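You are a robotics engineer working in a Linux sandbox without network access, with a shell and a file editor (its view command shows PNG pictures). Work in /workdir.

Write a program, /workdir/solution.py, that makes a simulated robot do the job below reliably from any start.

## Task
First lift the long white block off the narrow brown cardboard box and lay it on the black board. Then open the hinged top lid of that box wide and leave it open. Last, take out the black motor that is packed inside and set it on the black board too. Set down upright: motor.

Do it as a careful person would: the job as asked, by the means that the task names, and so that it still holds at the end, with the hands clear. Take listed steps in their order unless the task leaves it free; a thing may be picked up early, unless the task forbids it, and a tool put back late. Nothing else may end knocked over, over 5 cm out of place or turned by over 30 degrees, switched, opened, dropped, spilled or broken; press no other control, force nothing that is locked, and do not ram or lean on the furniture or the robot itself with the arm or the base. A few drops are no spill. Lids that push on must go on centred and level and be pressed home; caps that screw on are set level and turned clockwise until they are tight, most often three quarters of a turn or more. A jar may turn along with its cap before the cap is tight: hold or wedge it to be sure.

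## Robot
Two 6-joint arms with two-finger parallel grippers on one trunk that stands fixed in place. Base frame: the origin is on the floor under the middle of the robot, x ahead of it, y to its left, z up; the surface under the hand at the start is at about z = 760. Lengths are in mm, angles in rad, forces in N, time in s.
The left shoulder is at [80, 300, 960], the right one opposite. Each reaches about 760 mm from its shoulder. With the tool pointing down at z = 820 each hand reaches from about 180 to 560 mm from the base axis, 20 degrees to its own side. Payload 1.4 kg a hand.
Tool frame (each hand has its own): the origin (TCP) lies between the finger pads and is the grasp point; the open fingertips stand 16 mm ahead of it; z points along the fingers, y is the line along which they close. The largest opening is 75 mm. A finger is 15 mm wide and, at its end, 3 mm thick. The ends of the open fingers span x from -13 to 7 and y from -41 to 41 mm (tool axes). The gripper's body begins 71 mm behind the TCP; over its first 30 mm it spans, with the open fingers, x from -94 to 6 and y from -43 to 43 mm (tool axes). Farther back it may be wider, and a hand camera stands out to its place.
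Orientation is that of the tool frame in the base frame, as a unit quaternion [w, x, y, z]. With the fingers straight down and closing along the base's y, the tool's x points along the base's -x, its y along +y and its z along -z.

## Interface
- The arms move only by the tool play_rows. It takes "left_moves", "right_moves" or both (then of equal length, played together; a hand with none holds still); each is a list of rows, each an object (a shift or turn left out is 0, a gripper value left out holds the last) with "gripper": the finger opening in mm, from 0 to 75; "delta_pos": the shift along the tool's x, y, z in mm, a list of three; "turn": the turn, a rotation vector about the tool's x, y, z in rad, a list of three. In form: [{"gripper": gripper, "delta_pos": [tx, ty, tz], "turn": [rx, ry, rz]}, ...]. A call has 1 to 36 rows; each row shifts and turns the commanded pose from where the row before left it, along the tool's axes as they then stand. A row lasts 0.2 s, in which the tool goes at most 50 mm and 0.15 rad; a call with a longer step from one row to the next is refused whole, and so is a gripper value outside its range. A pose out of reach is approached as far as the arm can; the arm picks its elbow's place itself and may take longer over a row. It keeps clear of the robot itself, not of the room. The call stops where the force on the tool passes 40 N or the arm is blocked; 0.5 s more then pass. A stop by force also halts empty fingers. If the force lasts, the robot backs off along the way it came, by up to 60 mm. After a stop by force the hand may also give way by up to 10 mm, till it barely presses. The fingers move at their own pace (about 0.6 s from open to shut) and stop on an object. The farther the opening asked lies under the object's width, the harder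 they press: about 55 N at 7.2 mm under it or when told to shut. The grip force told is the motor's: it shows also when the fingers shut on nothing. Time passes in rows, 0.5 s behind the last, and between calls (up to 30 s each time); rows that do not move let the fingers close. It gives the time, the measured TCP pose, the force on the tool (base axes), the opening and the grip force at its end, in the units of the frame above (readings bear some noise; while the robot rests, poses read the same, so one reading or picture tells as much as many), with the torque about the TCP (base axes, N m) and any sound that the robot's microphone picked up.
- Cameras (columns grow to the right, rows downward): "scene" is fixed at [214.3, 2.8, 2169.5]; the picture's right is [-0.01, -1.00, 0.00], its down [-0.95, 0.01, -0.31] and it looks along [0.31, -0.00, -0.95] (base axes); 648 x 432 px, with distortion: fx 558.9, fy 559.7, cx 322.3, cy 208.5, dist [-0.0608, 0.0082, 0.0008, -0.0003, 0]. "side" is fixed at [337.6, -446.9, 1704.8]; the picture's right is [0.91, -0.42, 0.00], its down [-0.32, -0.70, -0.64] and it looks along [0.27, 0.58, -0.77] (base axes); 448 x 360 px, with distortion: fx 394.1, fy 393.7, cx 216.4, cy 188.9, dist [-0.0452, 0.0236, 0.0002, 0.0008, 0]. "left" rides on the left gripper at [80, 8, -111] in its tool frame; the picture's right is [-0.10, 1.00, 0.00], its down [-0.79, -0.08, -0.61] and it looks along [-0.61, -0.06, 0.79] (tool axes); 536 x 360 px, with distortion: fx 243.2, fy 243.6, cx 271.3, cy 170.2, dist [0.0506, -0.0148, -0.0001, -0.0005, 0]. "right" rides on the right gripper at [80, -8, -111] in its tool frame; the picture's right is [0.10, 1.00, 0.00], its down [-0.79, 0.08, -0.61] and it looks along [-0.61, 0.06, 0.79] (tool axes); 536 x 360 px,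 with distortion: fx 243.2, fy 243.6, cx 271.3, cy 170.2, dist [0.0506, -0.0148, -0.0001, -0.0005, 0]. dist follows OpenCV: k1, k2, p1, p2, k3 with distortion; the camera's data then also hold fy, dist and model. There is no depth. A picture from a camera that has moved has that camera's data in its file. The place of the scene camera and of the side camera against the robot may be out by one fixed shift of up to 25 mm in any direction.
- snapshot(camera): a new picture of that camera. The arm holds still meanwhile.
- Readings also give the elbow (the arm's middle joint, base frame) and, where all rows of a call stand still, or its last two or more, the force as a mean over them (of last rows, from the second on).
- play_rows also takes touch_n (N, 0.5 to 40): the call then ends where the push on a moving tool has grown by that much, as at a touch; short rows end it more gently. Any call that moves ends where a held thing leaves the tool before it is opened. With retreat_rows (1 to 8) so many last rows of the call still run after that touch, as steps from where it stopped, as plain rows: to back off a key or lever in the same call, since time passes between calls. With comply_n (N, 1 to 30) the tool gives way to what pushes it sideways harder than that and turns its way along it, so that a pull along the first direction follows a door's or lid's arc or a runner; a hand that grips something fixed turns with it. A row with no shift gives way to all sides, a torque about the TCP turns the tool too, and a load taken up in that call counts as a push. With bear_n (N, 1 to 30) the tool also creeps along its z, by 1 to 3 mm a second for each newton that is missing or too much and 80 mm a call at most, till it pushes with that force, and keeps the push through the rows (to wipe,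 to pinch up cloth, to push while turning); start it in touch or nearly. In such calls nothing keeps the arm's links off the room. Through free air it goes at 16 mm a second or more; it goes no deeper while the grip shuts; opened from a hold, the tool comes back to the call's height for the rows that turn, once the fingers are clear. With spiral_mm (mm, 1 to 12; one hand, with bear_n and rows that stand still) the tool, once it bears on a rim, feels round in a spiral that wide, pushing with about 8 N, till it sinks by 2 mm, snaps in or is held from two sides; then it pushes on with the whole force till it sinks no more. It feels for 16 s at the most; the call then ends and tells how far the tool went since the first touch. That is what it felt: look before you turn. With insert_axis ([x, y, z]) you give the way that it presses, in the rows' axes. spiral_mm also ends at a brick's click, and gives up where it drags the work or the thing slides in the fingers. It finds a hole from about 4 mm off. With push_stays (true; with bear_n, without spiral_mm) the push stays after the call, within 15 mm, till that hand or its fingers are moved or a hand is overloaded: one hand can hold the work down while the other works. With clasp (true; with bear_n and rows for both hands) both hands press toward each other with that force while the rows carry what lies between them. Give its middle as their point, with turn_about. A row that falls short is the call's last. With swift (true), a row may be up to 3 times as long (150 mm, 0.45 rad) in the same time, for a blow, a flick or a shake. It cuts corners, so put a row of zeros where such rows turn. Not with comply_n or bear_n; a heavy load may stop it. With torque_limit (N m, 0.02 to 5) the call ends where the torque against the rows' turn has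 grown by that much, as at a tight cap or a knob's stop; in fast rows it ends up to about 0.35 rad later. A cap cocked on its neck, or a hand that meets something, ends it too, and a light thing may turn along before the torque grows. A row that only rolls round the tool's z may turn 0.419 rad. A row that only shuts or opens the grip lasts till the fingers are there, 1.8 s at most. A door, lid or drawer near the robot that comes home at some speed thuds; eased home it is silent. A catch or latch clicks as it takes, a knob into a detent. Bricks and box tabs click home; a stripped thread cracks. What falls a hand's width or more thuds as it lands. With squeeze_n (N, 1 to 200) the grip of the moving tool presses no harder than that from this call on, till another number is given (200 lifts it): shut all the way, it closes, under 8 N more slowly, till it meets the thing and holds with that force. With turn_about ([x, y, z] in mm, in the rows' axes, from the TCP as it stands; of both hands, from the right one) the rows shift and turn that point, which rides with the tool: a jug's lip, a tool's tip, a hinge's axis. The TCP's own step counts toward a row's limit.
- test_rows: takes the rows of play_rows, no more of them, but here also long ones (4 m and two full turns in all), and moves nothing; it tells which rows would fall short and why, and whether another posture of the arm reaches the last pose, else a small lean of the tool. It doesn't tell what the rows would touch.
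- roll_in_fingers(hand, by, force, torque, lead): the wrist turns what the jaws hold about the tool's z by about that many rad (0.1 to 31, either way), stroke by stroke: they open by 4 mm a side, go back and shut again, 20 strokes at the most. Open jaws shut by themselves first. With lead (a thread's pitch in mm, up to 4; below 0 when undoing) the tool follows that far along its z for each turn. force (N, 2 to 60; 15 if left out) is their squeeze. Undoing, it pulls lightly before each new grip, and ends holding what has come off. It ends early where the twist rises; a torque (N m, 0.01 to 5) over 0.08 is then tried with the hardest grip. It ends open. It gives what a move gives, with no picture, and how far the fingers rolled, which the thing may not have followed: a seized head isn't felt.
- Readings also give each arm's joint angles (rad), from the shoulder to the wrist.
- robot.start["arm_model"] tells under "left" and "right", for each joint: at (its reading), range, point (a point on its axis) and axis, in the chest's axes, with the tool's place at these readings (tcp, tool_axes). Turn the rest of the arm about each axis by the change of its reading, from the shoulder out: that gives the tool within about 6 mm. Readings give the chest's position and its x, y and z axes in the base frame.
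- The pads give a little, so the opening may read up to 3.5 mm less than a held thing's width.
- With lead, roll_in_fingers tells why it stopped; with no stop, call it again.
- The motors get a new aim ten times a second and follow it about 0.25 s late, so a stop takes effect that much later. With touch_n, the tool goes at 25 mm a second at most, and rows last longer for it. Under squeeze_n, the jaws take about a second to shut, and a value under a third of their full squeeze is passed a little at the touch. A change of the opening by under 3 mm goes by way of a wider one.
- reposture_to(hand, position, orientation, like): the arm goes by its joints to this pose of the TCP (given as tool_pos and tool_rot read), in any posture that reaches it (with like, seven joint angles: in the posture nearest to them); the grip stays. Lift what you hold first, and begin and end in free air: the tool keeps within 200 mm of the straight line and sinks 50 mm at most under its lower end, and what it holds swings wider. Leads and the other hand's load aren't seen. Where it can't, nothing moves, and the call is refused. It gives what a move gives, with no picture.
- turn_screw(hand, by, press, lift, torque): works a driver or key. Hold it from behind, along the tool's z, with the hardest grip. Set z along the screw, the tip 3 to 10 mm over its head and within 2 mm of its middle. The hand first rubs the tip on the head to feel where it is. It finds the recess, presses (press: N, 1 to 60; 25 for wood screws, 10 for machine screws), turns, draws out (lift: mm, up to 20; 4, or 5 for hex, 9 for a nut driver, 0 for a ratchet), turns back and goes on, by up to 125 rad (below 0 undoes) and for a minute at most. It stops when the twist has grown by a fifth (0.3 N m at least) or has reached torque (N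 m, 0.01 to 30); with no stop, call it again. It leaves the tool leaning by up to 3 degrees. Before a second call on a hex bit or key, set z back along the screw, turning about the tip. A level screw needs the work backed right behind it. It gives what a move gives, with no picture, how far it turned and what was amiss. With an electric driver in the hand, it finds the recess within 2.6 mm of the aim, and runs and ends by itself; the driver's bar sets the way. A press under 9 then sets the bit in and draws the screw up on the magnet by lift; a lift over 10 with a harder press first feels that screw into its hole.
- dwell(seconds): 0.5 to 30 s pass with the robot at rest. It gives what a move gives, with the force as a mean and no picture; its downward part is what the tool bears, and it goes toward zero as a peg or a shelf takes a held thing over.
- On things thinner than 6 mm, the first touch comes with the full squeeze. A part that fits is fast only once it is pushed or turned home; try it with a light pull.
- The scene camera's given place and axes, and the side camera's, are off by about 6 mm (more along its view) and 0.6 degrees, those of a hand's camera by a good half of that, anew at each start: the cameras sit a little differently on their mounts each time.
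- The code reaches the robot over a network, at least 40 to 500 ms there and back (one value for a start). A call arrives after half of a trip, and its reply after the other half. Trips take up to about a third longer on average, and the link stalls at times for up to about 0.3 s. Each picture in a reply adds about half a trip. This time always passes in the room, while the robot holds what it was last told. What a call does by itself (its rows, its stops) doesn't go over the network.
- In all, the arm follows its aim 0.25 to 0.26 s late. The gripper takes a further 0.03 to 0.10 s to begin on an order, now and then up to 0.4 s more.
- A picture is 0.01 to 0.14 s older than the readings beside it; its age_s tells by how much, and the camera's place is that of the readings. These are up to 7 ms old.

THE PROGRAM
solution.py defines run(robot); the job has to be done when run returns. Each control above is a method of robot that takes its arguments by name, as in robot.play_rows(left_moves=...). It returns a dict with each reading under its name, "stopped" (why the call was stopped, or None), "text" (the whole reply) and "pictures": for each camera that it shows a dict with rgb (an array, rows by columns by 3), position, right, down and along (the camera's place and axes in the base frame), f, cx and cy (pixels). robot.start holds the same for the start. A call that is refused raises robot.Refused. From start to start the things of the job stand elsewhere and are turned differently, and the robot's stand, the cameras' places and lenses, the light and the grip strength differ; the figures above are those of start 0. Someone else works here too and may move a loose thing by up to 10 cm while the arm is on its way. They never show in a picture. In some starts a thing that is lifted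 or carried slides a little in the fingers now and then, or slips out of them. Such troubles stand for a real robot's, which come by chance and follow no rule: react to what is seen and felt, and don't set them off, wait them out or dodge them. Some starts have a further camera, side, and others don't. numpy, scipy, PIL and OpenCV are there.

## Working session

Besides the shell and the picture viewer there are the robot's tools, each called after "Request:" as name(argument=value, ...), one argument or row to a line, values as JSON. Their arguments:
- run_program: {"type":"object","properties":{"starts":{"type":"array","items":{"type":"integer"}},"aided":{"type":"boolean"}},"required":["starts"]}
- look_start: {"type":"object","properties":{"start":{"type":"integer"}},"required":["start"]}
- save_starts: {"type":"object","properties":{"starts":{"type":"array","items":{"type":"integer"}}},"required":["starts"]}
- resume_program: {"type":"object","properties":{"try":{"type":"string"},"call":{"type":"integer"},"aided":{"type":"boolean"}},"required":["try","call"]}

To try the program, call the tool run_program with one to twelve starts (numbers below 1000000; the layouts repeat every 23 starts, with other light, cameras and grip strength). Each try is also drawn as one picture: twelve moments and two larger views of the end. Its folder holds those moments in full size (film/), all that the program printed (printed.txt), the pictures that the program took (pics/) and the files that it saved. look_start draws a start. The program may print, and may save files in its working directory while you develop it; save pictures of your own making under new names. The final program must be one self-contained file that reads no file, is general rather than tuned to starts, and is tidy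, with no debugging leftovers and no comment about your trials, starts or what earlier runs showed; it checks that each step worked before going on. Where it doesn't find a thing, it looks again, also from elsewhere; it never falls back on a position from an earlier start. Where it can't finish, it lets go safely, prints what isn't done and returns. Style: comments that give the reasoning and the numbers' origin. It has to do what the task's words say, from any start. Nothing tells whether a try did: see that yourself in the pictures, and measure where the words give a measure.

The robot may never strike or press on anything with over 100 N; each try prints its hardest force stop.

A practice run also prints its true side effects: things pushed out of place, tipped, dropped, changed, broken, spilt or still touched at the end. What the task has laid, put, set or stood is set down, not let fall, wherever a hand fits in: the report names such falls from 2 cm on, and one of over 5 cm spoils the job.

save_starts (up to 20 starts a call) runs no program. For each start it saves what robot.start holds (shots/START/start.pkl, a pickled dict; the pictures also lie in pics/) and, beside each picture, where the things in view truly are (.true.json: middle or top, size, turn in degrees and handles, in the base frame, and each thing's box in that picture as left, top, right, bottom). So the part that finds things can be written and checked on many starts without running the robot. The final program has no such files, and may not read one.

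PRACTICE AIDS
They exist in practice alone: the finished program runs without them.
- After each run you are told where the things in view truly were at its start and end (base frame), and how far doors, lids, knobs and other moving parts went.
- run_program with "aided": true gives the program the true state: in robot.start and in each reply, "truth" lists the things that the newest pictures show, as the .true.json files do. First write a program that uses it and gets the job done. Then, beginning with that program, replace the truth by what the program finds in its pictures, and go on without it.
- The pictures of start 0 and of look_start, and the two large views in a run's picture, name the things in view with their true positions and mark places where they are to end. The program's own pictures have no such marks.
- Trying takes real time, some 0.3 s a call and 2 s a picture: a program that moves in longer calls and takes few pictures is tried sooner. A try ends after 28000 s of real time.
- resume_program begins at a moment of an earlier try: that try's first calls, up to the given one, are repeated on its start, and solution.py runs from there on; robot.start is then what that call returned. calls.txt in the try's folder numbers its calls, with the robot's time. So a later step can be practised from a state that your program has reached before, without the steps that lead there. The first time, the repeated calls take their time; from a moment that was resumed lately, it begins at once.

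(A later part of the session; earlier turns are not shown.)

Request:
run_program(
  starts=[73,79,84,85,86,87,88,89,90,91,92,93],
)

```text
start 73: the program ran to its end; ended at 191 s after 152 calls; force stops 0; side effects: none; picture: runs/035_start73/film.png
truly, at the start (base frame, mm): white block middle [586.0, 191.0, 883.0]; black board middle [503.0, -85.0, 769.0], turned -17.0 degrees; cardboard box lid middle [588.0, 210.0, 874.0], turned to -0.0 degrees (shut 0.0, open 150.0); yellow sticky flag middle [453.0, -174.0, 777.0], turned 160.0 degrees; yellow sticky flag middle [524.0, -268.0, 760.0], turned 138.0 degrees; eraser middle [450.0, -470.0, 766.0], turned -110.0 degrees; small screwdriver middle [563.0, -344.0, 767.0], turned -53.0 degrees; yellow sticky flag middle [487.0, -115.0, 779.0], turned -107.0 degrees; cardboard box middle [591.0, 210.0, 816.0], turned 90.0 degrees; flat usb plug middle [466.0, 506.0, 764.0], turned -5.0 degrees; usb lead middle [616.0, 354.0, 764.0]; sticky note pad middle [610.0, -389.0, 769.0], turned -70.0 degrees; driver bit middle [629.0, -348.0, 763.0], turned -88.0 degrees; data plug middle [562.0, 506.0, 764.0], turned 30.0 degrees; yellow pencil middle [664.0, -376.0, 764.0], turned -92.0 degrees; marker pen middle [460.0, -600.0, 769.0], turned -78.0 degrees
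truly, at the end (base frame, mm): white block middle [431.0, -83.0, 785.0]; black board middle [503.0, -85.0, 769.0], turned -17.0 degrees; cardboard box lid middle [788.0, 210.0, 925.0], turned to 150.0 degrees (shut 0.0, open 150.0); long stepper motor middle [529.0, -13.0, 811.0], turned 84.0 degrees; eraser middle [450.0, -470.0, 766.0], turned -110.0 degrees; marker pen middle [460.0, -600.0, 769.0], turned -78.0 degrees; cardboard box middle [602.0, 209.0, 816.0], turned 90.0 degrees; usb lead middle [616.0, 354.0, 764.0]; data plug middle [562.0, 506.0, 764.0], turned 30.0 degrees; sponge middle [470.0, -770.0, 776.0]; sticky note pad middle [610.0, -389.0, 769.0], turned -70.0 degrees; small screwdriver middle [563.0, -344.0, 767.0], turned -53.0 degrees; yellow sticky flag middle [524.0, -268.0, 760.0], turned 138.0 degrees; aa battery middle [650.0, -598.0, 767.0], turned 0.0 degrees; yellow jar lid middle [711.0, -444.0, 844.0], turned -90.0 degrees; driver bit middle [629.0, -348.0, 763.0], turned -88.0 degrees
truly, parts that move: cardboard box lid turns from 0 (shut) to 150 (open) degrees: -0 at the start, -0 to 150 on the way, 150 at the end; jog button slides from 0 (shut) to 3 (open) mm: -0 at the start, -0 to -0 on the way, -0 at the end; red stop knob slides from 0 (shut) to 7 (open) mm: 0 at the start, 0 to 0 on the way, 0 at the end; self test button slides from 0 (shut) to 2 (open) mm: -0 at the start, -0 to -0 on the way, -0 at the end; home button slides from 0 (shut) to 2 (open) mm: -0 at the start, -0 to -0 on the way, -0 at the end; clear button slides from 0 (shut) to 2 (open) mm: -0 at the start, -0 to -0 on the way, -0 at the end; control box power switch turns from -9 (shut) to 9 (open) degrees: 9 at the start, 9 to 9 on the way, 9 at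 the end

start 79: the program ran to its end; ended at 150 s after 131 calls; force stops 0; side effects: none; picture: runs/035_start79/film.png
truly, at the start (base frame, mm): white block middle [635.0, 158.0, 883.0]; black board middle [529.0, -151.0, 769.0], turned 176.0 degrees; cardboard box lid middle [588.0, 160.0, 874.0], turned to -0.0 degrees (shut 0.0, open 150.0); yellow sticky flag middle [524.0, -318.0, 760.0], turned 138.0 degrees; flat usb plug middle [466.0, 456.0, 764.0], turned -5.0 degrees; small screwdriver middle [563.0, -394.0, 767.0], turned -53.0 degrees; usb lead middle [616.0, 304.0, 764.0]; cardboard box middle [591.0, 160.0, 816.0], turned 90.0 degrees; eraser middle [450.0, -520.0, 766.0], turned -110.0 degrees; data plug middle [562.0, 456.0, 764.0], turned 30.0 degrees; yellow sticky flag middle [539.0, -117.0, 779.0], turned 86.0 degrees; driver bit middle [629.0, -398.0, 763.0], turned -88.0 degrees; sticky note pad middle [610.0, -439.0, 769.0], turned -70.0 degrees; yellow pencil middle [664.0, -426.0, 764.0], turned -92.0 degrees; yellow sticky flag middle [557.0, -53.0, 777.0], turned -7.0 degrees; data lead middle [717.0, 243.0, 766.0]
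truly, at the end (base frame, mm): white block middle [433.0, -144.0, 785.0]; black board middle [529.0, -151.0, 769.0], turned 176.0 degrees; cardboard box lid middle [769.0, 161.0, 935.0], turned to 143.3 degrees (shut 0.0, open 150.0); long stepper motor middle [481.0, -64.0, 811.0], turned 85.0 degrees; eraser middle [450.0, -520.0, 766.0], turned -110.0 degrees; flat usb plug middle [466.0, 456.0, 764.0], turned -5.0 degrees; marker pen middle [460.0, -650.0, 769.0], turned -78.0 degrees; cardboard box middle [590.0, 161.0, 816.0], turned 90.0 degrees; usb lead middle [616.0, 304.0, 764.0]; data plug middle [562.0, 456.0, 764.0], turned 30.0 degrees; yellow sticky flag middle [524.0, -318.0, 760.0], turned 138.0 degrees; sticky note pad middle [610.0, -439.0, 769.0], turned -70.0 degrees; small screwdriver middle [563.0, -394.0, 767.0], turned -53.0 degrees; driver bit middle [629.0, -398.0, 763.0], turned -88.0 degrees; sponge middle [470.0, -820.0, 776.0]; yellow jar lid middle [711.0, -494.0, 844.0], turned -90.0 degrees
truly, parts that move: cardboard box lid turns from 0 (shut) to 150 (open) degrees: -0 at the start, -0 to 143.3 on the way, 143.3 at the end; jog button slides from 0 (shut) to 3 (open) mm: -0 at the start, -0 to -0 on the way, -0 at the end; red stop knob slides from 0 (shut) to 7 (open) mm: 0 at the start, 0 to 0 on the way, 0 at the end; control box power switch turns from -9 (shut) to 9 (open) degrees: 9 at the start, 9 to 9 on the way, 9 at the end; self test button slides from 0 (shut) to 2 (open) mm: -0 at the start, -0 to -0 on the way, -0 at the end; home button slides from 0 (shut) to 2 (open) mm: -0 at the start, -0 to -0 on the way, -0 at the end; clear button slides from 0 (shut) to 2 (open) mm: -0 at the start, -0 to -0 on the way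, -0 at the end

start 84: the program ran to its end; ended at 173 s after 130 calls; force stops 0; side effects: none; picture: runs/035_start84/film.png
truly, at the start (base frame, mm): white block middle [574.0, 157.0, 883.0]; black board middle [491.0, -84.0, 768.0], turned -169.0 degrees; cardboard box lid middle [588.0, 160.0, 874.0], turned to -0.0 degrees (shut 0.0, open 150.0); yellow sticky flag middle [524.0, -318.0, 760.0], turned 138.0 degrees; flat usb plug middle [466.0, 456.0, 764.0], turned -5.0 degrees; small screwdriver middle [563.0, -394.0, 767.0], turned -53.0 degrees; usb lead middle [616.0, 304.0, 764.0]; cardboard box middle [591.0, 160.0, 816.0], turned 90.0 degrees; data plug middle [562.0, 456.0, 764.0], turned 30.0 degrees; eraser middle [450.0, -520.0, 766.0], turned -110.0 degrees; driver bit middle [629.0, -398.0, 763.0], turned -88.0 degrees; sticky note pad middle [610.0, -439.0, 769.0], turned -70.0 degrees; yellow sticky flag middle [489.0, -48.0, 779.0], turned 101.0 degrees; yellow pencil middle [664.0, -426.0, 764.0], turned -92.0 degrees; yellow sticky flag middle [493.0, 18.0, 777.0], turned 8.0 degrees; data lead middle [717.0, 243.0, 766.0]
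truly, at the end (base frame, mm): white block middle [405.0, -10.0, 785.0]; black board middle [491.0, -84.0, 768.0], turned -169.0 degrees; cardboard box lid middle [765.0, 160.0, 936.0], turned to 142.3 degrees (shut 0.0, open 150.0); long stepper motor middle [582.0, 22.0, 810.0], turned 83.0 degrees; eraser middle [450.0, -520.0, 766.0], turned -110.0 degrees; flat usb plug middle [466.0, 456.0, 764.0], turned -5.0 degrees; marker pen middle [460.0, -650.0, 769.0], turned -78.0 degrees; cardboard box middle [587.0, 160.0, 816.0], turned 90.0 degrees; data plug middle [562.0, 456.0, 764.0], turned 30.0 degrees; usb lead middle [616.0, 304.0, 764.0]; yellow sticky flag middle [493.0, 18.0, 777.0], turned 8.0 degrees; yellow sticky flag middle [524.0, -318.0, 760.0], turned 138.0 degrees; small screwdriver middle [563.0, -394.0, 767.0], turned -53.0 degrees; sticky note pad middle [610.0, -439.0, 769.0], turned -70.0 degrees; driver bit middle [629.0, -398.0, 763.0], turned -88.0 degrees; data lead middle [717.0, 243.0, 766.0]
truly, parts that move: cardboard box lid turns from 0 (shut) to 150 (open) degrees: -0 at the start, -0 to 142.3 on the way, 142.3 at the end; jog button slides from 0 (shut) to 3 (open) mm: -0 at the start, -0 to -0 on the way, -0 at the end; red stop knob slides from 0 (shut) to 7 (open) mm: 0 at the start, 0 to 0 on the way, 0 at the end; control box power switch turns from -9 (shut) to 9 (open) degrees: 9 at the start, 9 to 9 on the way, 9 at the end; self test button slides from 0 (shut) to 2 (open) mm: -0 at the start, -0 to -0 on the way, -0 at the end; home button slides from 0 (shut) to 2 (open) mm: -0 at the start, -0 to -0 on the way, -0 at the end; clear button slides from 0 (shut) to 2 (open) mm: -0 at the start, -0 to -0 on the way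, -0 at the end

start 85: the program ran to its end; ended at 168 s after 137 calls; force stops 0; side effects: none; picture: runs/035_start85/film.png
truly, at the start (base frame, mm): white block middle [633.0, 207.0, 883.0]; black board middle [482.0, -68.0, 769.0], turned 105.0 degrees; cardboard box lid middle [588.0, 210.0, 874.0], turned to -0.0 degrees (shut 0.0, open 150.0); yellow sticky flag middle [524.0, -268.0, 760.0], turned 138.0 degrees; eraser middle [450.0, -470.0, 766.0], turned -110.0 degrees; small screwdriver middle [563.0, -344.0, 767.0], turned -53.0 degrees; cardboard box middle [591.0, 210.0, 816.0], turned 90.0 degrees; flat usb plug middle [466.0, 506.0, 764.0], turned -5.0 degrees; usb lead middle [616.0, 354.0, 764.0]; sticky note pad middle [610.0, -389.0, 769.0], turned -70.0 degrees; driver bit middle [629.0, -348.0, 763.0], turned -88.0 degrees; yellow sticky flag middle [517.0, -64.0, 779.0], turned 15.0 degrees; data plug middle [562.0, 506.0, 764.0], turned 30.0 degrees; yellow pencil middle [664.0, -376.0, 764.0], turned -92.0 degrees; yellow sticky flag middle [584.0, -63.0, 777.0], turned -78.0 degrees; marker pen middle [460.0, -600.0, 769.0], turned -78.0 degrees
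truly, at the end (base frame, mm): white block middle [429.0, 30.0, 785.0]; black board middle [482.0, -68.0, 769.0], turned 105.0 degrees; cardboard box lid middle [769.0, 209.0, 936.0], turned to 142.7 degrees (shut 0.0, open 150.0); long stepper motor middle [539.0, 82.0, 811.0], turned 110.0 degrees; eraser middle [450.0, -470.0, 766.0], turned -110.0 degrees; marker pen middle [460.0, -600.0, 769.0], turned -78.0 degrees; cardboard box middle [591.0, 210.0, 816.0], turned 90.0 degrees; flat usb plug middle [466.0, 506.0, 764.0], turned -5.0 degrees; usb lead middle [616.0, 354.0, 764.0]; data plug middle [562.0, 506.0, 764.0], turned 30.0 degrees; sponge middle [470.0, -770.0, 776.0]; sticky note pad middle [610.0, -389.0, 769.0], turned -70.0 degrees; small screwdriver middle [563.0, -344.0, 767.0], turned -53.0 degrees; yellow sticky flag middle [524.0, -268.0, 760.0], turned 138.0 degrees; aa battery middle [650.0, -598.0, 767.0], turned 0.0 degrees; driver bit middle [629.0, -348.0, 763.0], turned -88.0 degrees
truly, parts that move: cardboard box lid turns from 0 (shut) to 150 (open) degrees: -0 at the start, -0 to 142.7 on the way, 142.7 at the end; jog button slides from 0 (shut) to 3 (open) mm: -0 at the start, -0 to -0 on the way, -0 at the end; red stop knob slides from 0 (shut) to 7 (open) mm: 0 at the start, 0 to 0 on the way, 0 at the end; self test button slides from 0 (shut) to 2 (open) mm: -0 at the start, -0 to -0 on the way, -0 at the end; home button slides from 0 (shut) to 2 (open) mm: -0 at the start, -0 to -0 on the way, -0 at the end; control box power switch turns from -9 (shut) to 9 (open) degrees: 9 at the start, 9 to 9 on the way, 9 at the end; clear button slides from 0 (shut) to 2 (open) mm: -0 at the start, -0 to -0 on the way, -0 at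 the end

start 86: the program ran to its end; ended at 255 s after 237 calls; force stops 0; side effects: none; picture: runs/035_start86/film.png
truly, at the start (base frame, mm): white block middle [623.0, 152.0, 883.0]; black board middle [584.0, -76.0, 768.0], turned -92.0 degrees; cardboard box lid middle [588.0, 160.0, 874.0], turned to -0.0 degrees (shut 0.0, open 150.0); yellow sticky flag middle [524.0, -318.0, 760.0], turned 138.0 degrees; flat usb plug middle [466.0, 456.0, 764.0], turned -5.0 degrees; small screwdriver middle [563.0, -394.0, 767.0], turned -53.0 degrees; usb lead middle [616.0, 304.0, 764.0]; eraser middle [450.0, -520.0, 766.0], turned -110.0 degrees; cardboard box middle [591.0, 160.0, 816.0], turned 90.0 degrees; data plug middle [562.0, 456.0, 764.0], turned 30.0 degrees; driver bit middle [629.0, -398.0, 763.0], turned -88.0 degrees; sticky note pad middle [610.0, -439.0, 769.0], turned -70.0 degrees; yellow sticky flag middle [485.0, -52.0, 777.0], turned 85.0 degrees; yellow sticky flag middle [549.0, -69.0, 779.0], turned 178.0 degrees; data lead middle [717.0, 243.0, 766.0]; jog button middle [630.0, 570.0, 803.0], slid to -0.0 (shut 0.0, open 3.0)
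truly, at the end (base frame, mm): white block middle [565.0, -42.0, 785.0]; black board middle [584.0, -76.0, 768.0], turned -92.0 degrees; cardboard box lid middle [766.0, 160.0, 939.0], turned to 140.0 degrees (shut 0.0, open 150.0); long stepper motor middle [491.0, 54.0, 810.0], turned 91.0 degrees; eraser middle [450.0, -520.0, 766.0], turned -110.0 degrees; flat usb plug middle [466.0, 456.0, 764.0], turned -5.0 degrees; marker pen middle [460.0, -650.0, 769.0], turned -78.0 degrees; cardboard box middle [591.0, 160.0, 816.0], turned 90.0 degrees; usb lead middle [616.0, 304.0, 764.0]; data plug middle [562.0, 456.0, 764.0], turned 30.0 degrees; yellow sticky flag middle [524.0, -318.0, 760.0], turned 138.0 degrees; sticky note pad middle [610.0, -439.0, 769.0], turned -70.0 degrees; small screwdriver middle [563.0, -394.0, 767.0], turned -53.0 degrees; driver bit middle [629.0, -398.0, 763.0], turned -88.0 degrees; yellow jar lid middle [711.0, -494.0, 844.0], turned -90.0 degrees; yellow pencil middle [664.0, -426.0, 764.0], turned -92.0 degrees
truly, parts that move: cardboard box lid turns from 0 (shut) to 150 (open) degrees: -0 at the start, -0 to 140 on the way, 140 at the end; jog button slides from 0 (shut) to 3 (open) mm: -0 at the start, -0 to -0 on the way, -0 at the end; red stop knob slides from 0 (shut) to 7 (open) mm: 0 at the start, 0 to 0 on the way, 0 at the end; self test button slides from 0 (shut) to 2 (open) mm: -0 at the start, -0 to -0 on the way, -0 at the end; home button slides from 0 (shut) to 2 (open) mm: -0 at the start, -0 to -0 on the way, -0 at the end; control box power switch turns from -9 (shut) to 9 (open) degrees: 9 at the start, 9 to 9 on the way, 9 at the end; clear button slides from 0 (shut) to 2 (open) mm: -0 at the start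, -0 to -0 on the way, -0 at the end

start 87: the program ran to its end; ended at 178 s after 131 calls; force stops 0; side effects: none; picture: runs/035_start87/film.png
truly, at the start (base frame, mm): white block middle [564.0, 228.0, 883.0]; black board middle [473.0, -71.0, 768.0], turned 175.0 degrees; cardboard box lid middle [588.0, 210.0, 874.0], turned to -0.0 degrees (shut 0.0, open 150.0); yellow sticky flag middle [524.0, -268.0, 760.0], turned 138.0 degrees; eraser middle [450.0, -470.0, 766.0], turned -110.0 degrees; small screwdriver middle [563.0, -344.0, 767.0], turned -53.0 degrees; cardboard box middle [591.0, 210.0, 816.0], turned 90.0 degrees; flat usb plug middle [466.0, 506.0, 764.0], turned -5.0 degrees; usb lead middle [616.0, 354.0, 764.0]; sticky note pad middle [610.0, -389.0, 769.0], turned -70.0 degrees; driver bit middle [629.0, -348.0, 763.0], turned -88.0 degrees; data plug middle [562.0, 506.0, 764.0], turned 30.0 degrees; yellow pencil middle [664.0, -376.0, 764.0], turned -92.0 degrees; yellow sticky flag middle [483.0, -37.0, 779.0], turned 86.0 degrees; yellow sticky flag middle [502.0, 27.0, 777.0], turned -7.0 degrees; marker pen middle [460.0, -600.0, 769.0], turned -78.0 degrees
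truly, at the end (base frame, mm): white block middle [402.0, 21.0, 785.0]; black board middle [473.0, -71.0, 768.0], turned 175.0 degrees; cardboard box lid middle [768.0, 211.0, 934.0], turned to 143.7 degrees (shut 0.0, open 150.0); long stepper motor middle [426.0, -62.0, 810.0], turned 87.0 degrees; eraser middle [450.0, -470.0, 766.0], turned -110.0 degrees; marker pen middle [460.0, -600.0, 769.0], turned -78.0 degrees; cardboard box middle [589.0, 210.0, 816.0], turned 90.0 degrees; flat usb plug middle [466.0, 506.0, 764.0], turned -5.0 degrees; usb lead middle [616.0, 354.0, 764.0]; data plug middle [562.0, 506.0, 764.0], turned 30.0 degrees; yellow sticky flag middle [502.0, 27.0, 777.0], turned -7.0 degrees; sponge middle [470.0, -770.0, 776.0]; sticky note pad middle [610.0, -389.0, 769.0], turned -70.0 degrees; small screwdriver middle [563.0, -344.0, 767.0], turned -53.0 degrees; yellow sticky flag middle [483.0, -37.0, 779.0], turned 86.0 degrees; yellow sticky flag middle [524.0, -268.0, 760.0], turned 138.0 degrees
truly, parts that move: cardboard box lid turns from 0 (shut) to 150 (open) degrees: -0 at the start, -0 to 143.7 on the way, 143.7 at the end; jog button slides from 0 (shut) to 3 (open) mm: -0 at the start, -0 to -0 on the way, -0 at the end; red stop knob slides from 0 (shut) to 7 (open) mm: 0 at the start, 0 to 0 on the way, 0 at the end; self test button slides from 0 (shut) to 2 (open) mm: -0 at the start, -0 to -0 on the way, -0 at the end; home button slides from 0 (shut) to 2 (open) mm: -0 at the start, -0 to -0 on the way, -0 at the end; clear button slides from 0 (shut) to 2 (open) mm: -0 at the start, -0 to -0 on the way, -0 at the end; control box power switch turns from -9 (shut) to 9 (open) degrees: 9 at the start, 9 to 9 on the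 way, 9 at the end

start 88: the program ran to its end; ended at 153 s after 132 calls; force stops 0; side effects: none; picture: runs/035_start88/film.png
truly, at the start (base frame, mm): white block middle [604.0, 214.0, 883.0]; black board middle [584.0, -26.0, 768.0], turned -92.0 degrees; cardboard box lid middle [588.0, 210.0, 874.0], turned to -0.0 degrees (shut 0.0, open 150.0); yellow sticky flag middle [524.0, -268.0, 760.0], turned 138.0 degrees; eraser middle [450.0, -470.0, 766.0], turned -110.0 degrees; small screwdriver middle [563.0, -344.0, 767.0], turned -53.0 degrees; cardboard box middle [591.0, 210.0, 816.0], turned 90.0 degrees; flat usb plug middle [466.0, 506.0, 764.0], turned -5.0 degrees; usb lead middle [616.0, 354.0, 764.0]; sticky note pad middle [610.0, -389.0, 769.0], turned -70.0 degrees; driver bit middle [629.0, -348.0, 763.0], turned -88.0 degrees; data plug middle [562.0, 506.0, 764.0], turned 30.0 degrees; yellow pencil middle [664.0, -376.0, 764.0], turned -92.0 degrees; marker pen middle [460.0, -600.0, 769.0], turned -78.0 degrees; yellow sticky flag middle [485.0, -2.0, 777.0], turned 85.0 degrees; yellow sticky flag middle [549.0, -19.0, 779.0], turned 178.0 degrees
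truly, at the end (base frame, mm): white block middle [540.0, -50.0, 785.0]; black board middle [584.0, -27.0, 768.0], turned -92.0 degrees; cardboard box lid middle [768.0, 209.0, 937.0], turned to 141.7 degrees (shut 0.0, open 150.0); long stepper motor middle [585.0, 101.0, 810.0], turned 89.0 degrees; eraser middle [450.0, -470.0, 766.0], turned -110.0 degrees; marker pen middle [460.0, -600.0, 769.0], turned -78.0 degrees; cardboard box middle [591.0, 210.0, 816.0], turned 90.0 degrees; flat usb plug middle [466.0, 506.0, 764.0], turned -5.0 degrees; usb lead middle [616.0, 354.0, 764.0]; data plug middle [562.0, 506.0, 764.0], turned 30.0 degrees; sponge middle [470.0, -770.0, 776.0]; yellow sticky flag middle [485.0, -2.0, 777.0], turned 85.0 degrees; sticky note pad middle [610.0, -389.0, 769.0], turned -70.0 degrees; small screwdriver middle [563.0, -344.0, 767.0], turned -53.0 degrees; yellow sticky flag middle [524.0, -268.0, 760.0], turned 138.0 degrees; aa battery middle [650.0, -598.0, 767.0], turned 0.0 degrees
truly, parts that move: cardboard box lid turns from 0 (shut) to 150 (open) degrees: -0 at the start, -0 to 141.7 on the way, 141.7 at the end; jog button slides from 0 (shut) to 3 (open) mm: -0 at the start, -0 to -0 on the way, -0 at the end; red stop knob slides from 0 (shut) to 7 (open) mm: 0 at the start, 0 to 0 on the way, 0 at the end; self test button slides from 0 (shut) to 2 (open) mm: -0 at the start, -0 to -0 on the way, -0 at the end; control box power switch turns from -9 (shut) to 9 (open) degrees: 9 at the start, 9 to 9 on the way, 9 at the end; home button slides from 0 (shut) to 2 (open) mm: -0 at the start, -0 to -0 on the way, -0 at the end; clear button slides from 0 (shut) to 2 (open) mm: -0 at the start, -0 to -0 on the way,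 -0 at the end

start 89: the program ran to its end; ended at 174 s after 137 calls; force stops 0; side effects: none; picture: runs/035_start89/film.png
truly, at the start (base frame, mm): white block middle [613.0, 160.0, 883.0]; black board middle [547.0, -113.0, 768.0], turned 179.0 degrees; cardboard box lid middle [588.0, 160.0, 874.0], turned to -0.0 degrees (shut 0.0, open 150.0); yellow sticky flag middle [524.0, -318.0, 760.0], turned 138.0 degrees; flat usb plug middle [466.0, 456.0, 764.0], turned -5.0 degrees; small screwdriver middle [563.0, -394.0, 767.0], turned -53.0 degrees; usb lead middle [616.0, 304.0, 764.0]; cardboard box middle [591.0, 160.0, 816.0], turned 90.0 degrees; eraser middle [450.0, -520.0, 766.0], turned -110.0 degrees; data plug middle [562.0, 456.0, 764.0], turned 30.0 degrees; driver bit middle [629.0, -398.0, 763.0], turned -88.0 degrees; sticky note pad middle [610.0, -439.0, 769.0], turned -70.0 degrees; yellow sticky flag middle [554.0, -78.0, 779.0], turned 90.0 degrees; yellow pencil middle [664.0, -426.0, 764.0], turned -92.0 degrees; data lead middle [717.0, 243.0, 766.0]; yellow sticky flag middle [569.0, -14.0, 777.0], turned -3.0 degrees
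truly, at the end (base frame, mm): white block middle [467.0, -107.0, 785.0]; black board middle [547.0, -113.0, 768.0], turned 179.0 degrees; cardboard box lid middle [770.0, 159.0, 935.0], turned to 142.9 degrees (shut 0.0, open 150.0); long stepper motor middle [468.0, -19.0, 810.0], turned 90.0 degrees; eraser middle [450.0, -520.0, 766.0], turned -110.0 degrees; flat usb plug middle [466.0, 456.0, 764.0], turned -5.0 degrees; marker pen middle [460.0, -650.0, 769.0], turned -78.0 degrees; cardboard box middle [591.0, 160.0, 816.0], turned 90.0 degrees; data plug middle [562.0, 456.0, 764.0], turned 30.0 degrees; usb lead middle [616.0, 304.0, 764.0]; yellow sticky flag middle [524.0, -318.0, 760.0], turned 138.0 degrees; small screwdriver middle [563.0, -394.0, 767.0], turned -53.0 degrees; sticky note pad middle [610.0, -439.0, 769.0], turned -70.0 degrees; driver bit middle [629.0, -398.0, 763.0], turned -88.0 degrees; yellow jar lid middle [711.0, -494.0, 844.0], turned -90.0 degrees; sponge middle [470.0, -820.0, 776.0]
truly, parts that move: cardboard box lid turns from 0 (shut) to 150 (open) degrees: -0 at the start, -0 to 142.9 on the way, 142.9 at the end; jog button slides from 0 (shut) to 3 (open) mm: -0 at the start, -0 to -0 on the way, -0 at the end; red stop knob slides from 0 (shut) to 7 (open) mm: 0 at the start, 0 to 0 on the way, 0 at the end; self test button slides from 0 (shut) to 2 (open) mm: -0 at the start, -0 to -0 on the way, -0 at the end; home button slides from 0 (shut) to 2 (open) mm: -0 at the start, -0 to -0 on the way, -0 at the end; control box power switch turns from -9 (shut) to 9 (open) degrees: 9 at the start, 9 to 9 on the way, 9 at the end; clear button slides from 0 (shut) to 2 (open) mm: -0 at the start, -0 to -0 on the way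, -0 at the end

start 90: the program ran to its end; ended at 156 s after 76 calls; force stops 0; side effects: none; picture: runs/035_start90/film.png
truly, at the start (base frame, mm): white block middle [613.0, 160.0, 883.0]; black board middle [493.0, -116.0, 769.0], turned -98.0 degrees; cardboard box lid middle [588.0, 160.0, 874.0], turned to -0.0 degrees (shut 0.0, open 150.0); yellow sticky flag middle [524.0, -318.0, 760.0], turned 138.0 degrees; flat usb plug middle [466.0, 456.0, 764.0], turned -5.0 degrees; small screwdriver middle [563.0, -394.0, 767.0], turned -53.0 degrees; yellow sticky flag middle [460.0, -105.0, 779.0], turned 172.0 degrees; yellow sticky flag middle [397.0, -81.0, 777.0], turned 79.0 degrees; usb lead middle [616.0, 304.0, 764.0]; cardboard box middle [591.0, 160.0, 816.0], turned 90.0 degrees; eraser middle [450.0, -520.0, 766.0], turned -110.0 degrees; data plug middle [562.0, 456.0, 764.0], turned 30.0 degrees; driver bit middle [629.0, -398.0, 763.0], turned -88.0 degrees; sticky note pad middle [610.0, -439.0, 769.0], turned -70.0 degrees; yellow pencil middle [664.0, -426.0, 764.0], turned -92.0 degrees; data lead middle [717.0, 243.0, 766.0]
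truly, at the end (base frame, mm): white block middle [613.0, 160.0, 883.0]; black board middle [493.0, -116.0, 769.0], turned -98.0 degrees; cardboard box lid middle [588.0, 160.0, 874.0], turned to -0.0 degrees (shut 0.0, open 150.0); eraser middle [450.0, -520.0, 766.0], turned -110.0 degrees; flat usb plug middle [466.0, 456.0, 764.0], turned -5.0 degrees; marker pen middle [460.0, -650.0, 769.0], turned -78.0 degrees; cardboard box middle [591.0, 160.0, 816.0], turned 90.0 degrees; usb lead middle [616.0, 304.0, 764.0]; data plug middle [562.0, 456.0, 764.0], turned 30.0 degrees; yellow sticky flag middle [524.0, -318.0, 760.0], turned 138.0 degrees; small screwdriver middle [563.0, -394.0, 767.0], turned -53.0 degrees; sticky note pad middle [610.0, -439.0, 769.0], turned -70.0 degrees; driver bit middle [629.0, -398.0, 763.0], turned -88.0 degrees; yellow jar lid middle [711.0, -494.0, 844.0], turned -90.0 degrees; yellow pencil middle [664.0, -426.0, 764.0], turned -92.0 degrees; data lead middle [717.0, 243.0, 766.0]
truly, parts that move: cardboard box lid turns from 0 (shut) to 150 (open) degrees: -0 at the start, -0 to -0 on the way, -0 at the end; jog button slides from 0 (shut) to 3 (open) mm: -0 at the start, -0 to -0 on the way, -0 at the end; red stop knob slides from 0 (shut) to 7 (open) mm: 0 at the start, 0 to 0 on the way, 0 at the end; self test button slides from 0 (shut) to 2 (open) mm: -0 at the start, -0 to -0 on the way, -0 at the end; home button slides from 0 (shut) to 2 (open) mm: -0 at the start, -0 to -0 on the way, -0 at the end; control box power switch turns from -9 (shut) to 9 (open) degrees: 9 at the start, 9 to 9 on the way, 9 at the end; clear button slides from 0 (shut) to 2 (open) mm: -0 at the start, -0 to -0 on the way, -0 at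 the end
Not done: the block on the board, the lid wide open, the motor upright on the board (the block was not found).

start 91: the program ran to its end; ended at 210 s after 136 calls; force stops 0; side effects: none; picture: runs/035_start91/film.png
truly, at the start (base frame, mm): white block middle [622.0, 146.0, 883.0]; black board middle [507.0, -84.0, 768.0], turned -1.0 degrees; cardboard box lid middle [588.0, 160.0, 874.0], turned to -0.0 degrees (shut 0.0, open 150.0); yellow sticky flag middle [484.0, -183.0, 777.0], turned 176.0 degrees; yellow sticky flag middle [524.0, -318.0, 760.0], turned 138.0 degrees; flat usb plug middle [466.0, 456.0, 764.0], turned -5.0 degrees; yellow sticky flag middle [500.0, -119.0, 779.0], turned -91.0 degrees; small screwdriver middle [563.0, -394.0, 767.0], turned -53.0 degrees; usb lead middle [616.0, 304.0, 764.0]; cardboard box middle [591.0, 160.0, 816.0], turned 90.0 degrees; data plug middle [562.0, 456.0, 764.0], turned 30.0 degrees; eraser middle [450.0, -520.0, 766.0], turned -110.0 degrees; driver bit middle [629.0, -398.0, 763.0], turned -88.0 degrees; sticky note pad middle [610.0, -439.0, 769.0], turned -70.0 degrees; yellow pencil middle [664.0, -426.0, 764.0], turned -92.0 degrees; data lead middle [717.0, 243.0, 766.0]
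truly, at the end (base frame, mm): white block middle [444.0, 2.0, 785.0]; black board middle [507.0, -84.0, 768.0], turned -1.0 degrees; cardboard box lid middle [765.0, 160.0, 936.0], turned to 142.1 degrees (shut 0.0, open 150.0); long stepper motor middle [563.0, 15.0, 810.0], turned 90.0 degrees; eraser middle [450.0, -520.0, 766.0], turned -110.0 degrees; flat usb plug middle [466.0, 456.0, 764.0], turned -5.0 degrees; marker pen middle [460.0, -650.0, 769.0], turned -78.0 degrees; cardboard box middle [587.0, 160.0, 816.0], turned 90.0 degrees; data plug middle [562.0, 456.0, 764.0], turned 30.0 degrees; usb lead middle [616.0, 304.0, 764.0]; yellow sticky flag middle [524.0, -318.0, 760.0], turned 138.0 degrees; small screwdriver middle [563.0, -394.0, 767.0], turned -53.0 degrees; sticky note pad middle [610.0, -439.0, 769.0], turned -70.0 degrees; driver bit middle [629.0, -398.0, 763.0], turned -88.0 degrees; yellow jar lid middle [711.0, -494.0, 844.0], turned -90.0 degrees; yellow pencil middle [664.0, -426.0, 764.0], turned -92.0 degrees
truly, parts that move: cardboard box lid turns from 0 (shut) to 150 (open) degrees: -0 at the start, -0 to 142.1 on the way, 142.1 at the end; jog button slides from 0 (shut) to 3 (open) mm: -0 at the start, -0 to -0 on the way, -0 at the end; red stop knob slides from 0 (shut) to 7 (open) mm: 0 at the start, 0 to 0 on the way, 0 at the end; control box power switch turns from -9 (shut) to 9 (open) degrees: 9 at the start, 9 to 9 on the way, 9 at the end; self test button slides from 0 (shut) to 2 (open) mm: -0 at the start, -0 to -0 on the way, -0 at the end; home button slides from 0 (shut) to 2 (open) mm: -0 at the start, -0 to -0 on the way, -0 at the end; clear button slides from 0 (shut) to 2 (open) mm: -0 at the start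, -0 to -0 on the way, -0 at the end

start 92: the program ran to its end; ended at 188 s after 141 calls; force stops 0; side effects: none; picture: runs/035_start92/film.png
truly, at the start (base frame, mm): white block middle [592.0, 156.0, 883.0]; black board middle [515.0, -78.0, 768.0], turned -170.0 degrees; cardboard box lid middle [588.0, 160.0, 874.0], turned to -0.0 degrees (shut 0.0, open 150.0); yellow sticky flag middle [524.0, -318.0, 760.0], turned 138.0 degrees; flat usb plug middle [466.0, 456.0, 764.0], turned -5.0 degrees; small screwdriver middle [563.0, -394.0, 767.0], turned -53.0 degrees; usb lead middle [616.0, 304.0, 764.0]; cardboard box middle [591.0, 160.0, 816.0], turned 90.0 degrees; data plug middle [562.0, 456.0, 764.0], turned 30.0 degrees; eraser middle [450.0, -520.0, 766.0], turned -110.0 degrees; driver bit middle [629.0, -398.0, 763.0], turned -88.0 degrees; sticky note pad middle [610.0, -439.0, 769.0], turned -70.0 degrees; yellow sticky flag middle [513.0, -42.0, 779.0], turned 101.0 degrees; yellow pencil middle [664.0, -426.0, 764.0], turned -92.0 degrees; yellow sticky flag middle [518.0, 24.0, 777.0], turned 8.0 degrees; data lead middle [717.0, 243.0, 766.0]
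truly, at the end (base frame, mm): white block middle [440.0, -95.0, 785.0]; black board middle [515.0, -78.0, 768.0], turned -170.0 degrees; cardboard box lid middle [767.0, 159.0, 935.0], turned to 142.9 degrees (shut 0.0, open 150.0); long stepper motor middle [437.0, -9.0, 810.0], turned 88.0 degrees; eraser middle [450.0, -520.0, 766.0], turned -110.0 degrees; flat usb plug middle [466.0, 456.0, 764.0], turned -5.0 degrees; marker pen middle [460.0, -650.0, 769.0], turned -78.0 degrees; cardboard box middle [588.0, 160.0, 816.0], turned 90.0 degrees; data plug middle [562.0, 456.0, 764.0], turned 30.0 degrees; usb lead middle [616.0, 304.0, 764.0]; yellow sticky flag middle [524.0, -318.0, 760.0], turned 138.0 degrees; small screwdriver middle [563.0, -394.0, 767.0], turned -53.0 degrees; sticky note pad middle [610.0, -439.0, 769.0], turned -70.0 degrees; yellow sticky flag middle [518.0, 24.0, 777.0], turned 8.0 degrees; driver bit middle [629.0, -398.0, 763.0], turned -88.0 degrees; yellow jar lid middle [711.0, -494.0, 844.0], turned -90.0 degrees
truly, parts that move: cardboard box lid turns from 0 (shut) to 150 (open) degrees: -0 at the start, -0 to 142.9 on the way, 142.9 at the end; jog button slides from 0 (shut) to 3 (open) mm: -0 at the start, -0 to -0 on the way, -0 at the end; red stop knob slides from 0 (shut) to 7 (open) mm: 0 at the start, 0 to 0 on the way, 0 at the end; self test button slides from 0 (shut) to 2 (open) mm: -0 at the start, -0 to -0 on the way, -0 at the end; control box power switch turns from -9 (shut) to 9 (open) degrees: 9 at the start, 9 to 9 on the way, 9 at the end; home button slides from 0 (shut) to 2 (open) mm: -0 at the start, -0 to -0 on the way, -0 at the end; clear button slides from 0 (shut) to 2 (open) mm: -0 at the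 start, -0 to -0 on the way, -0 at the end

start 93: the program ran to its end; ended at 214 s after 162 calls; force stops 0; side effects: none; picture: runs/035_start93/film.png
truly, at the start (base frame, mm): white block middle [613.0, 160.0, 883.0]; black board middle [492.0, -98.0, 768.0], turned -96.0 degrees; cardboard box lid middle [588.0, 160.0, 874.0], turned to -0.0 degrees (shut 0.0, open 150.0); yellow sticky flag middle [524.0, -318.0, 760.0], turned 138.0 degrees; flat usb plug middle [466.0, 456.0, 764.0], turned -5.0 degrees; small screwdriver middle [563.0, -394.0, 767.0], turned -53.0 degrees; yellow sticky flag middle [459.0, -87.0, 779.0], turned 174.0 degrees; usb lead middle [616.0, 304.0, 764.0]; cardboard box middle [591.0, 160.0, 816.0], turned 90.0 degrees; data plug middle [562.0, 456.0, 764.0], turned 30.0 degrees; eraser middle [450.0, -520.0, 766.0], turned -110.0 degrees; yellow sticky flag middle [395.0, -66.0, 777.0], turned 81.0 degrees; driver bit middle [629.0, -398.0, 763.0], turned -88.0 degrees; sticky note pad middle [610.0, -439.0, 769.0], turned -70.0 degrees; yellow pencil middle [664.0, -426.0, 764.0], turned -92.0 degrees; data lead middle [717.0, 243.0, 766.0]
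truly, at the end (base frame, mm): white block middle [457.0, 30.0, 785.0]; black board middle [492.0, -98.0, 768.0], turned -96.0 degrees; cardboard box lid middle [775.0, 162.0, 925.0], turned to 150.0 degrees (shut 0.0, open 150.0); long stepper motor middle [576.0, 18.0, 810.0], turned 84.0 degrees; eraser middle [450.0, -520.0, 766.0], turned -110.0 degrees; flat usb plug middle [466.0, 456.0, 764.0], turned -5.0 degrees; marker pen middle [460.0, -650.0, 769.0], turned -78.0 degrees; cardboard box middle [589.0, 162.0, 816.0], turned 90.0 degrees; usb lead middle [616.0, 304.0, 764.0]; data plug middle [562.0, 456.0, 764.0], turned 30.0 degrees; yellow sticky flag middle [524.0, -318.0, 760.0], turned 138.0 degrees; small screwdriver middle [563.0, -394.0, 767.0], turned -53.0 degrees; sticky note pad middle [610.0, -439.0, 769.0], turned -70.0 degrees; driver bit middle [629.0, -398.0, 763.0], turned -88.0 degrees; yellow jar lid middle [711.0, -494.0, 844.0], turned -90.0 degrees; yellow pencil middle [664.0, -426.0, 764.0], turned -92.0 degrees
truly, parts that move: cardboard box lid turns from 0 (shut) to 150 (open) degrees: -0 at the start, -0 to 150 on the way, 150 at the end; jog button slides from 0 (shut) to 3 (open) mm: -0 at the start, -0 to -0 on the way, -0 at the end; red stop knob slides from 0 (shut) to 7 (open) mm: 0 at the start, 0 to 0 on the way, 0 at the end; self test button slides from 0 (shut) to 2 (open) mm: -0 at the start, -0 to -0 on the way, -0 at the end; home button slides from 0 (shut) to 2 (open) mm: -0 at the start, -0 to -0 on the way, -0 at the end; control box power switch turns from -9 (shut) to 9 (open) degrees: 9 at the start, 9 to 9 on the way, 9 at the end; clear button slides from 0 (shut) to 2 (open) mm: -0 at the start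, -0 to -0 on the way, -0 at the end
```

```bash
cd /workdir; ls; wc -l p*.py; cat runs/035_start90/log.txt | head -80; ls runs/035_start90
```

```text
build.sh
calib2.py
calib_fingers.py
cam.py
data.py
dbg.py
devbase.py
devvis.py
e1.py
e2.py
e3.py
e4.py
e5.py
e6.py
e7.py
e8.py
e9.py
ed.py
kin.py
log.txt
mk.sh
mont.py
off.py
old
p0_head.py
p1_vision.py
p2_arm.py
p3_job.py
pics
pushstat.py
runs
shots
solution.py
start0
summ.py
t1.py
t10.py
t11.py
t12.py
t13.py
t14.py
t15.py
t16.py
t17.py
t18.py
t19.py
t2.py
t20.py
t21.py
t22.py
t23.py
t24.py
t25.py
t26.py
t27.py
t28.py
t29.py
t3.py
t30.py
t4.py
t5.py
t6.py
t7.py
t8.py
t9.py
tool_list.py
tr.sh
v
vis.py
x1.py
x2.py
x3.py
x4.py
x5.py
x6.py
x7.py
x8.py
   88 p0_head.py
  330 p1_vision.py
  172 p2_arm.py
  727 p3_job.py
    9 pushstat.py
 1326 total
> survey
     fit ['SHUT_BOX'] W [570.3 162.5 760.   -0.7] [-0.  0.] 0.87 108
     fit ['BOARD_TOP'] W [ 469.3 -111.9  760.    81.6] [0. 0.] 1.00 88
> calibrate
   t6 mv 3 tip [389.9 297.7 927.2] aim [391.7 298.2 933. ] lean 0 bend 69 F [-1  0 -2] op 75.0  
   t9 mv 15 tip [ 432.8  514.8 1089.7] aim [ 432.1  514.9 1079.2] lean 89 bend 124 F [-1 -2  2] op 0.0  
   t10 grip 1 tip [ 432.5  515.1 1089.2] aim None lean 89 bend 124 F [ 1 -1  1] op 0.0  
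   t11 grip 1 tip [ 432.4  515.2 1089.2] aim None lean 89 bend 124 F [-1  0  0] op 74.4  
     fit ['FINGERS'] W [-7.4  2.2  2.3  0.4] [0.1 0.4] 1.00 58
< calibrate None
> align_with_box
   t15 mv 13 tip [454.6 166.6 995.7] aim [455.3 163.8 995. ] lean 16 bend 45 F [-9  5 -6] op 74.4  
  view 3 
     fit ['SHUT_BOX'] W [588.7 161.7 762.6   2.6] [-2.1 -1.1] 0.97 108
< align_with_box True
> choose_spot motor
< choose_spot [539.8 -10.9 779.7  -0.7]
< survey None
> transfer block
> look_at_box block
   t18 mv 1 tip [473.4 155.7 998.4] aim [473.2 155.5 997.6] lean 16 bend 36 F [-9  4 -5] op 74.4  
  view 4 
     fit ['SHUT_BOX']  [587.8 154.5 763.6  -0.7] [-0.2 -0.1] 0.97 108
     fit ['BLOCK_FLAT'] W [645.5 138.3 879.7  67.2] [-0.  -0.1] 0.49 43
     fit ['BLOCK_ON_EDGE'] W [551.7 128.6 878.6  -1.6] [-0.  0.] 0.10 42
< look_at_box None
> look_round block
   t21 mv 4 tip [477.1  38.9 934.7] aim [478.2  42.9 929.3] lean 23 bend 47 F [ 3 -2  2] op 74.4  
  view 5 
     fit ['BOARD_TOP']  [ 487.4 -119.8  765.9   81.4] [ 0.  -0.2] 0.91 46
     fit ['BLOCK_FLAT'] W [450.5 -95.5 780.6  -8.1] [ 0. -0.] 0.32 28
     fit ['BLOCK_ON_EDGE'] W [478.1 -97.7 780.6  -8.8] [0. 0.] 0.34 41
     fit ['BLOCK_FLAT'] W [628.6 -12.1 780.6  81.5] [-0.  0.] 0.50 40
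     fit ['BLOCK_ON_EDGE'] W [620.3 -11.6 781.8  81.4] [-0. -0.] 0.53 38
     fit ['BLOCK_FLAT'] W [642.1 284.  763.8 -57.2] [ 0. -0.] 0.30 8
     fit ['BLOCK_ON_EDGE'] W [637.2 276.6 763.7 -60.4] [ 0. -0.] 0.25 7
   t26 mv 4 tip [ 456.1 -101.2  928. ] aim [ 455.1 -100.8  933. ] lean 32 bend 30 F [-2  4 -1] op 74.4  
   t27 mv 1 tip [452.7 -96.4 901.7] aim [ 455.1 -100.8  916.3] lean 30 bend 35 F [ 7 -7  1] op 74.4  
  view 6 
     fit ['BOARD_TOP']  [ 487.6 -121.7  766.4   81.6] [-0.6 -0. ] 0.98 45
     fit ['BLOCK_FLAT'] W [ 417.4 -101.5  780.4   -8.1] [0. 0.] 0.50 14
     fit ['BLOCK_ON_EDGE'] W [ 410.2 -101.9  780.4   -8.1] [0. 0.] 0.45 12
     fit ['BLOCK_FLAT'] W [582.1  30.5 780.2  -8.4] [-0.  0.] 0.47 43
     fit ['BLOCK_ON_EDGE'] W [617.8  25.4 780.6  83.5] [-0.  0.] 0.24 42
   t31 mv 2 tip [445.6 -89.2 931.1] aim [444.3 -87.9 933. ] lean 31 bend 34 F [ 0  1 -3] op 74.4  
   t33 mv 7 tip [344.9 162.4 944.3] aim [345.2 165.9 938.3] lean 15 bend 90 F [ 4 -3  2] op 74.4  
  view 7 
     fit ['BOARD_TOP']  [ 475.5 -116.8  767.7   81.9] [ 0.4 -1.1] 0.98 62
     fit ['BLOCK_FLAT'] W [349.7 -64.5 780.5  81.4] [0. 0.] 0.40 43
     fit ['BLOCK_ON_EDGE'] W [345.8 -63.9 780.5  81.4] [0. 0.] 0.40 42
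     fit ['BLOCK_FLAT'] W [475.7 -95.1 780.7  -8.6] [ 0. -0.] 0.30 43
     fit ['BLOCK_ON_EDGE'] W [469.3 -89.8 780.7  -8.5] [0. 0.] 0.33 42
     fit ['BLOCK_FLAT'] W [475.7 331.2 763.5 -83.9] [-0.  0.] 0.33 43
     fit ['BLOCK_ON_EDGE'] W [472.7 326.8 763.5 -82.6] [-0. -0.] 0.36 42
     fit ['BLOCK_FLAT'] W [561.8 400.6 763.8 -64.5] [ 0. -0.] 0.38 40
     fit ['BLOCK_ON_EDGE'] W [556.4 394.5 763.7 -64.4] [ 0. -0.] 0.42 38
     fit ['BLOCK_FLAT'] W [615.7  38.2 780.5  -8.8] [0. 0.] 0.44 43
     fit ['BLOCK_ON_EDGE'] W [604.   44.  780.4  -8.7] [0. 0.] 0.45 42
   t41 mv 6 tip [503.1 286.2 939.8] aim [505.9 285.7 938.3] lean 14 bend 49 F [-9 -1 -3] op 74.4  
  view 8 
     fit ['BOARD_TOP']  [ 481.4 -112.1  764.    81.3] [ 0.8 -1.5] 0.75 15
     fit ['BOARD_TOP'] W [ 612.  -103.8  764.1   94.6] [-0.9 -0.8] 0.43 23
     fit ['BLOCK_FLAT'] W [494.5 279.4 763.6 -24.8] [ 0. -0.] 0.48 25
     fit ['BLOCK_ON_EDGE'] W [496.8 280.6 763.6 -23.3] [ 0. -0.] 0.42 24
     fit ['BLOCK_FLAT'] W [612.  346.9 763.5 -52.2] [0. 0.] 0.44 43
     fit ['BLOCK_ON_EDGE'] W [607.2 348.9 763.4 -52.3] [0. 0.] 0.43 42
   t47 mv 7 tip [ 448.2   51.5 1004.8] aim [ 447.9   50.9 1002.9] lean 23 bend 40 F [-9  5 -5] op 74.4  
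  view 9 
     fit ['BOARD_TOP']  [ 484.7 -117.4  764.7   81.4] [-0.  -0.5] 0.92 50
     fit ['BLOCK_FLAT'] W [451.  -96.3 780.6  -7.8] [ 0. -0.] 0.33 27
     fit ['BLOCK_ON_EDGE'] W [ 415.1 -101.9  780.5   -6.2] [0. 0.] 0.35 17
     fit ['BLOCK_FLAT'] W [624.5 245.9 763.5  10. ] [-0.  0.] 0.95 21
     fit ['BLOCK_ON_EDGE'] W [615.8 246.2 762.4   9.8] [-0.1  0.1] 0.91 22
     fit ['BLOCK_FLAT'] W [631.1 -10.7 780.6  81.4] [-0.  0.] 0.50 40
     fit ['BLOCK_ON_EDGE'] W [626.4 -10.1 780.6  81.4] [-0.  0.] 0.50 38
< look_round [624.5 245.9 763.5  10. ] (118, 24, 16) 44
> plan_grip block
< plan_grip [-4.  0. -3.] head 10 lean 23 roll -6 44.0
> pick block 44.0
   t55 mv 7 tip [583.3 251.  935.9] aim [584.7 248.7 933. ] lean 24 bend 34 F [-13   0  -4] op 44.4  
calls.txt
film
film.png
log.txt
ov001.jpg
ov002_left.jpg
ov003_left.jpg
ov004_left.jpg
ov005_left.jpg
ov006_left.jpg
ov007_left.jpg
ov008_left.jpg
ov009_left.jpg
ov010_left.jpg
ov011_left.jpg
ov012_left.jpg
ov013_left.jpg
ov014_left.jpg
ov015_left.jpg
ov016_left.jpg
ov017_left.jpg
ov018_left.jpg
ov019_left.jpg
ov020_left.jpg
ov021_left.jpg
ov022_left.jpg
ov023_left.jpg
ov024_left.jpg
ov025_left.jpg
ov026_left.jpg
ov027_left.jpg
ov028_left.jpg
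pics
printed.txt
solution.py
view003.pkl
view004.pkl
view005.pkl
view006.pkl
view007.pkl
view008.pkl
view009.pkl
view010.pkl
view011.pkl
view012.pkl
view013.pkl
view014.pkl
view015.pkl
view016.pkl
view017.pkl
view018.pkl
view019.pkl
view020.pkl
view021.pkl
view022.pkl
view023.pkl
view024.pkl
view025.pkl
view026.pkl
view027.pkl
view028.pkl
```

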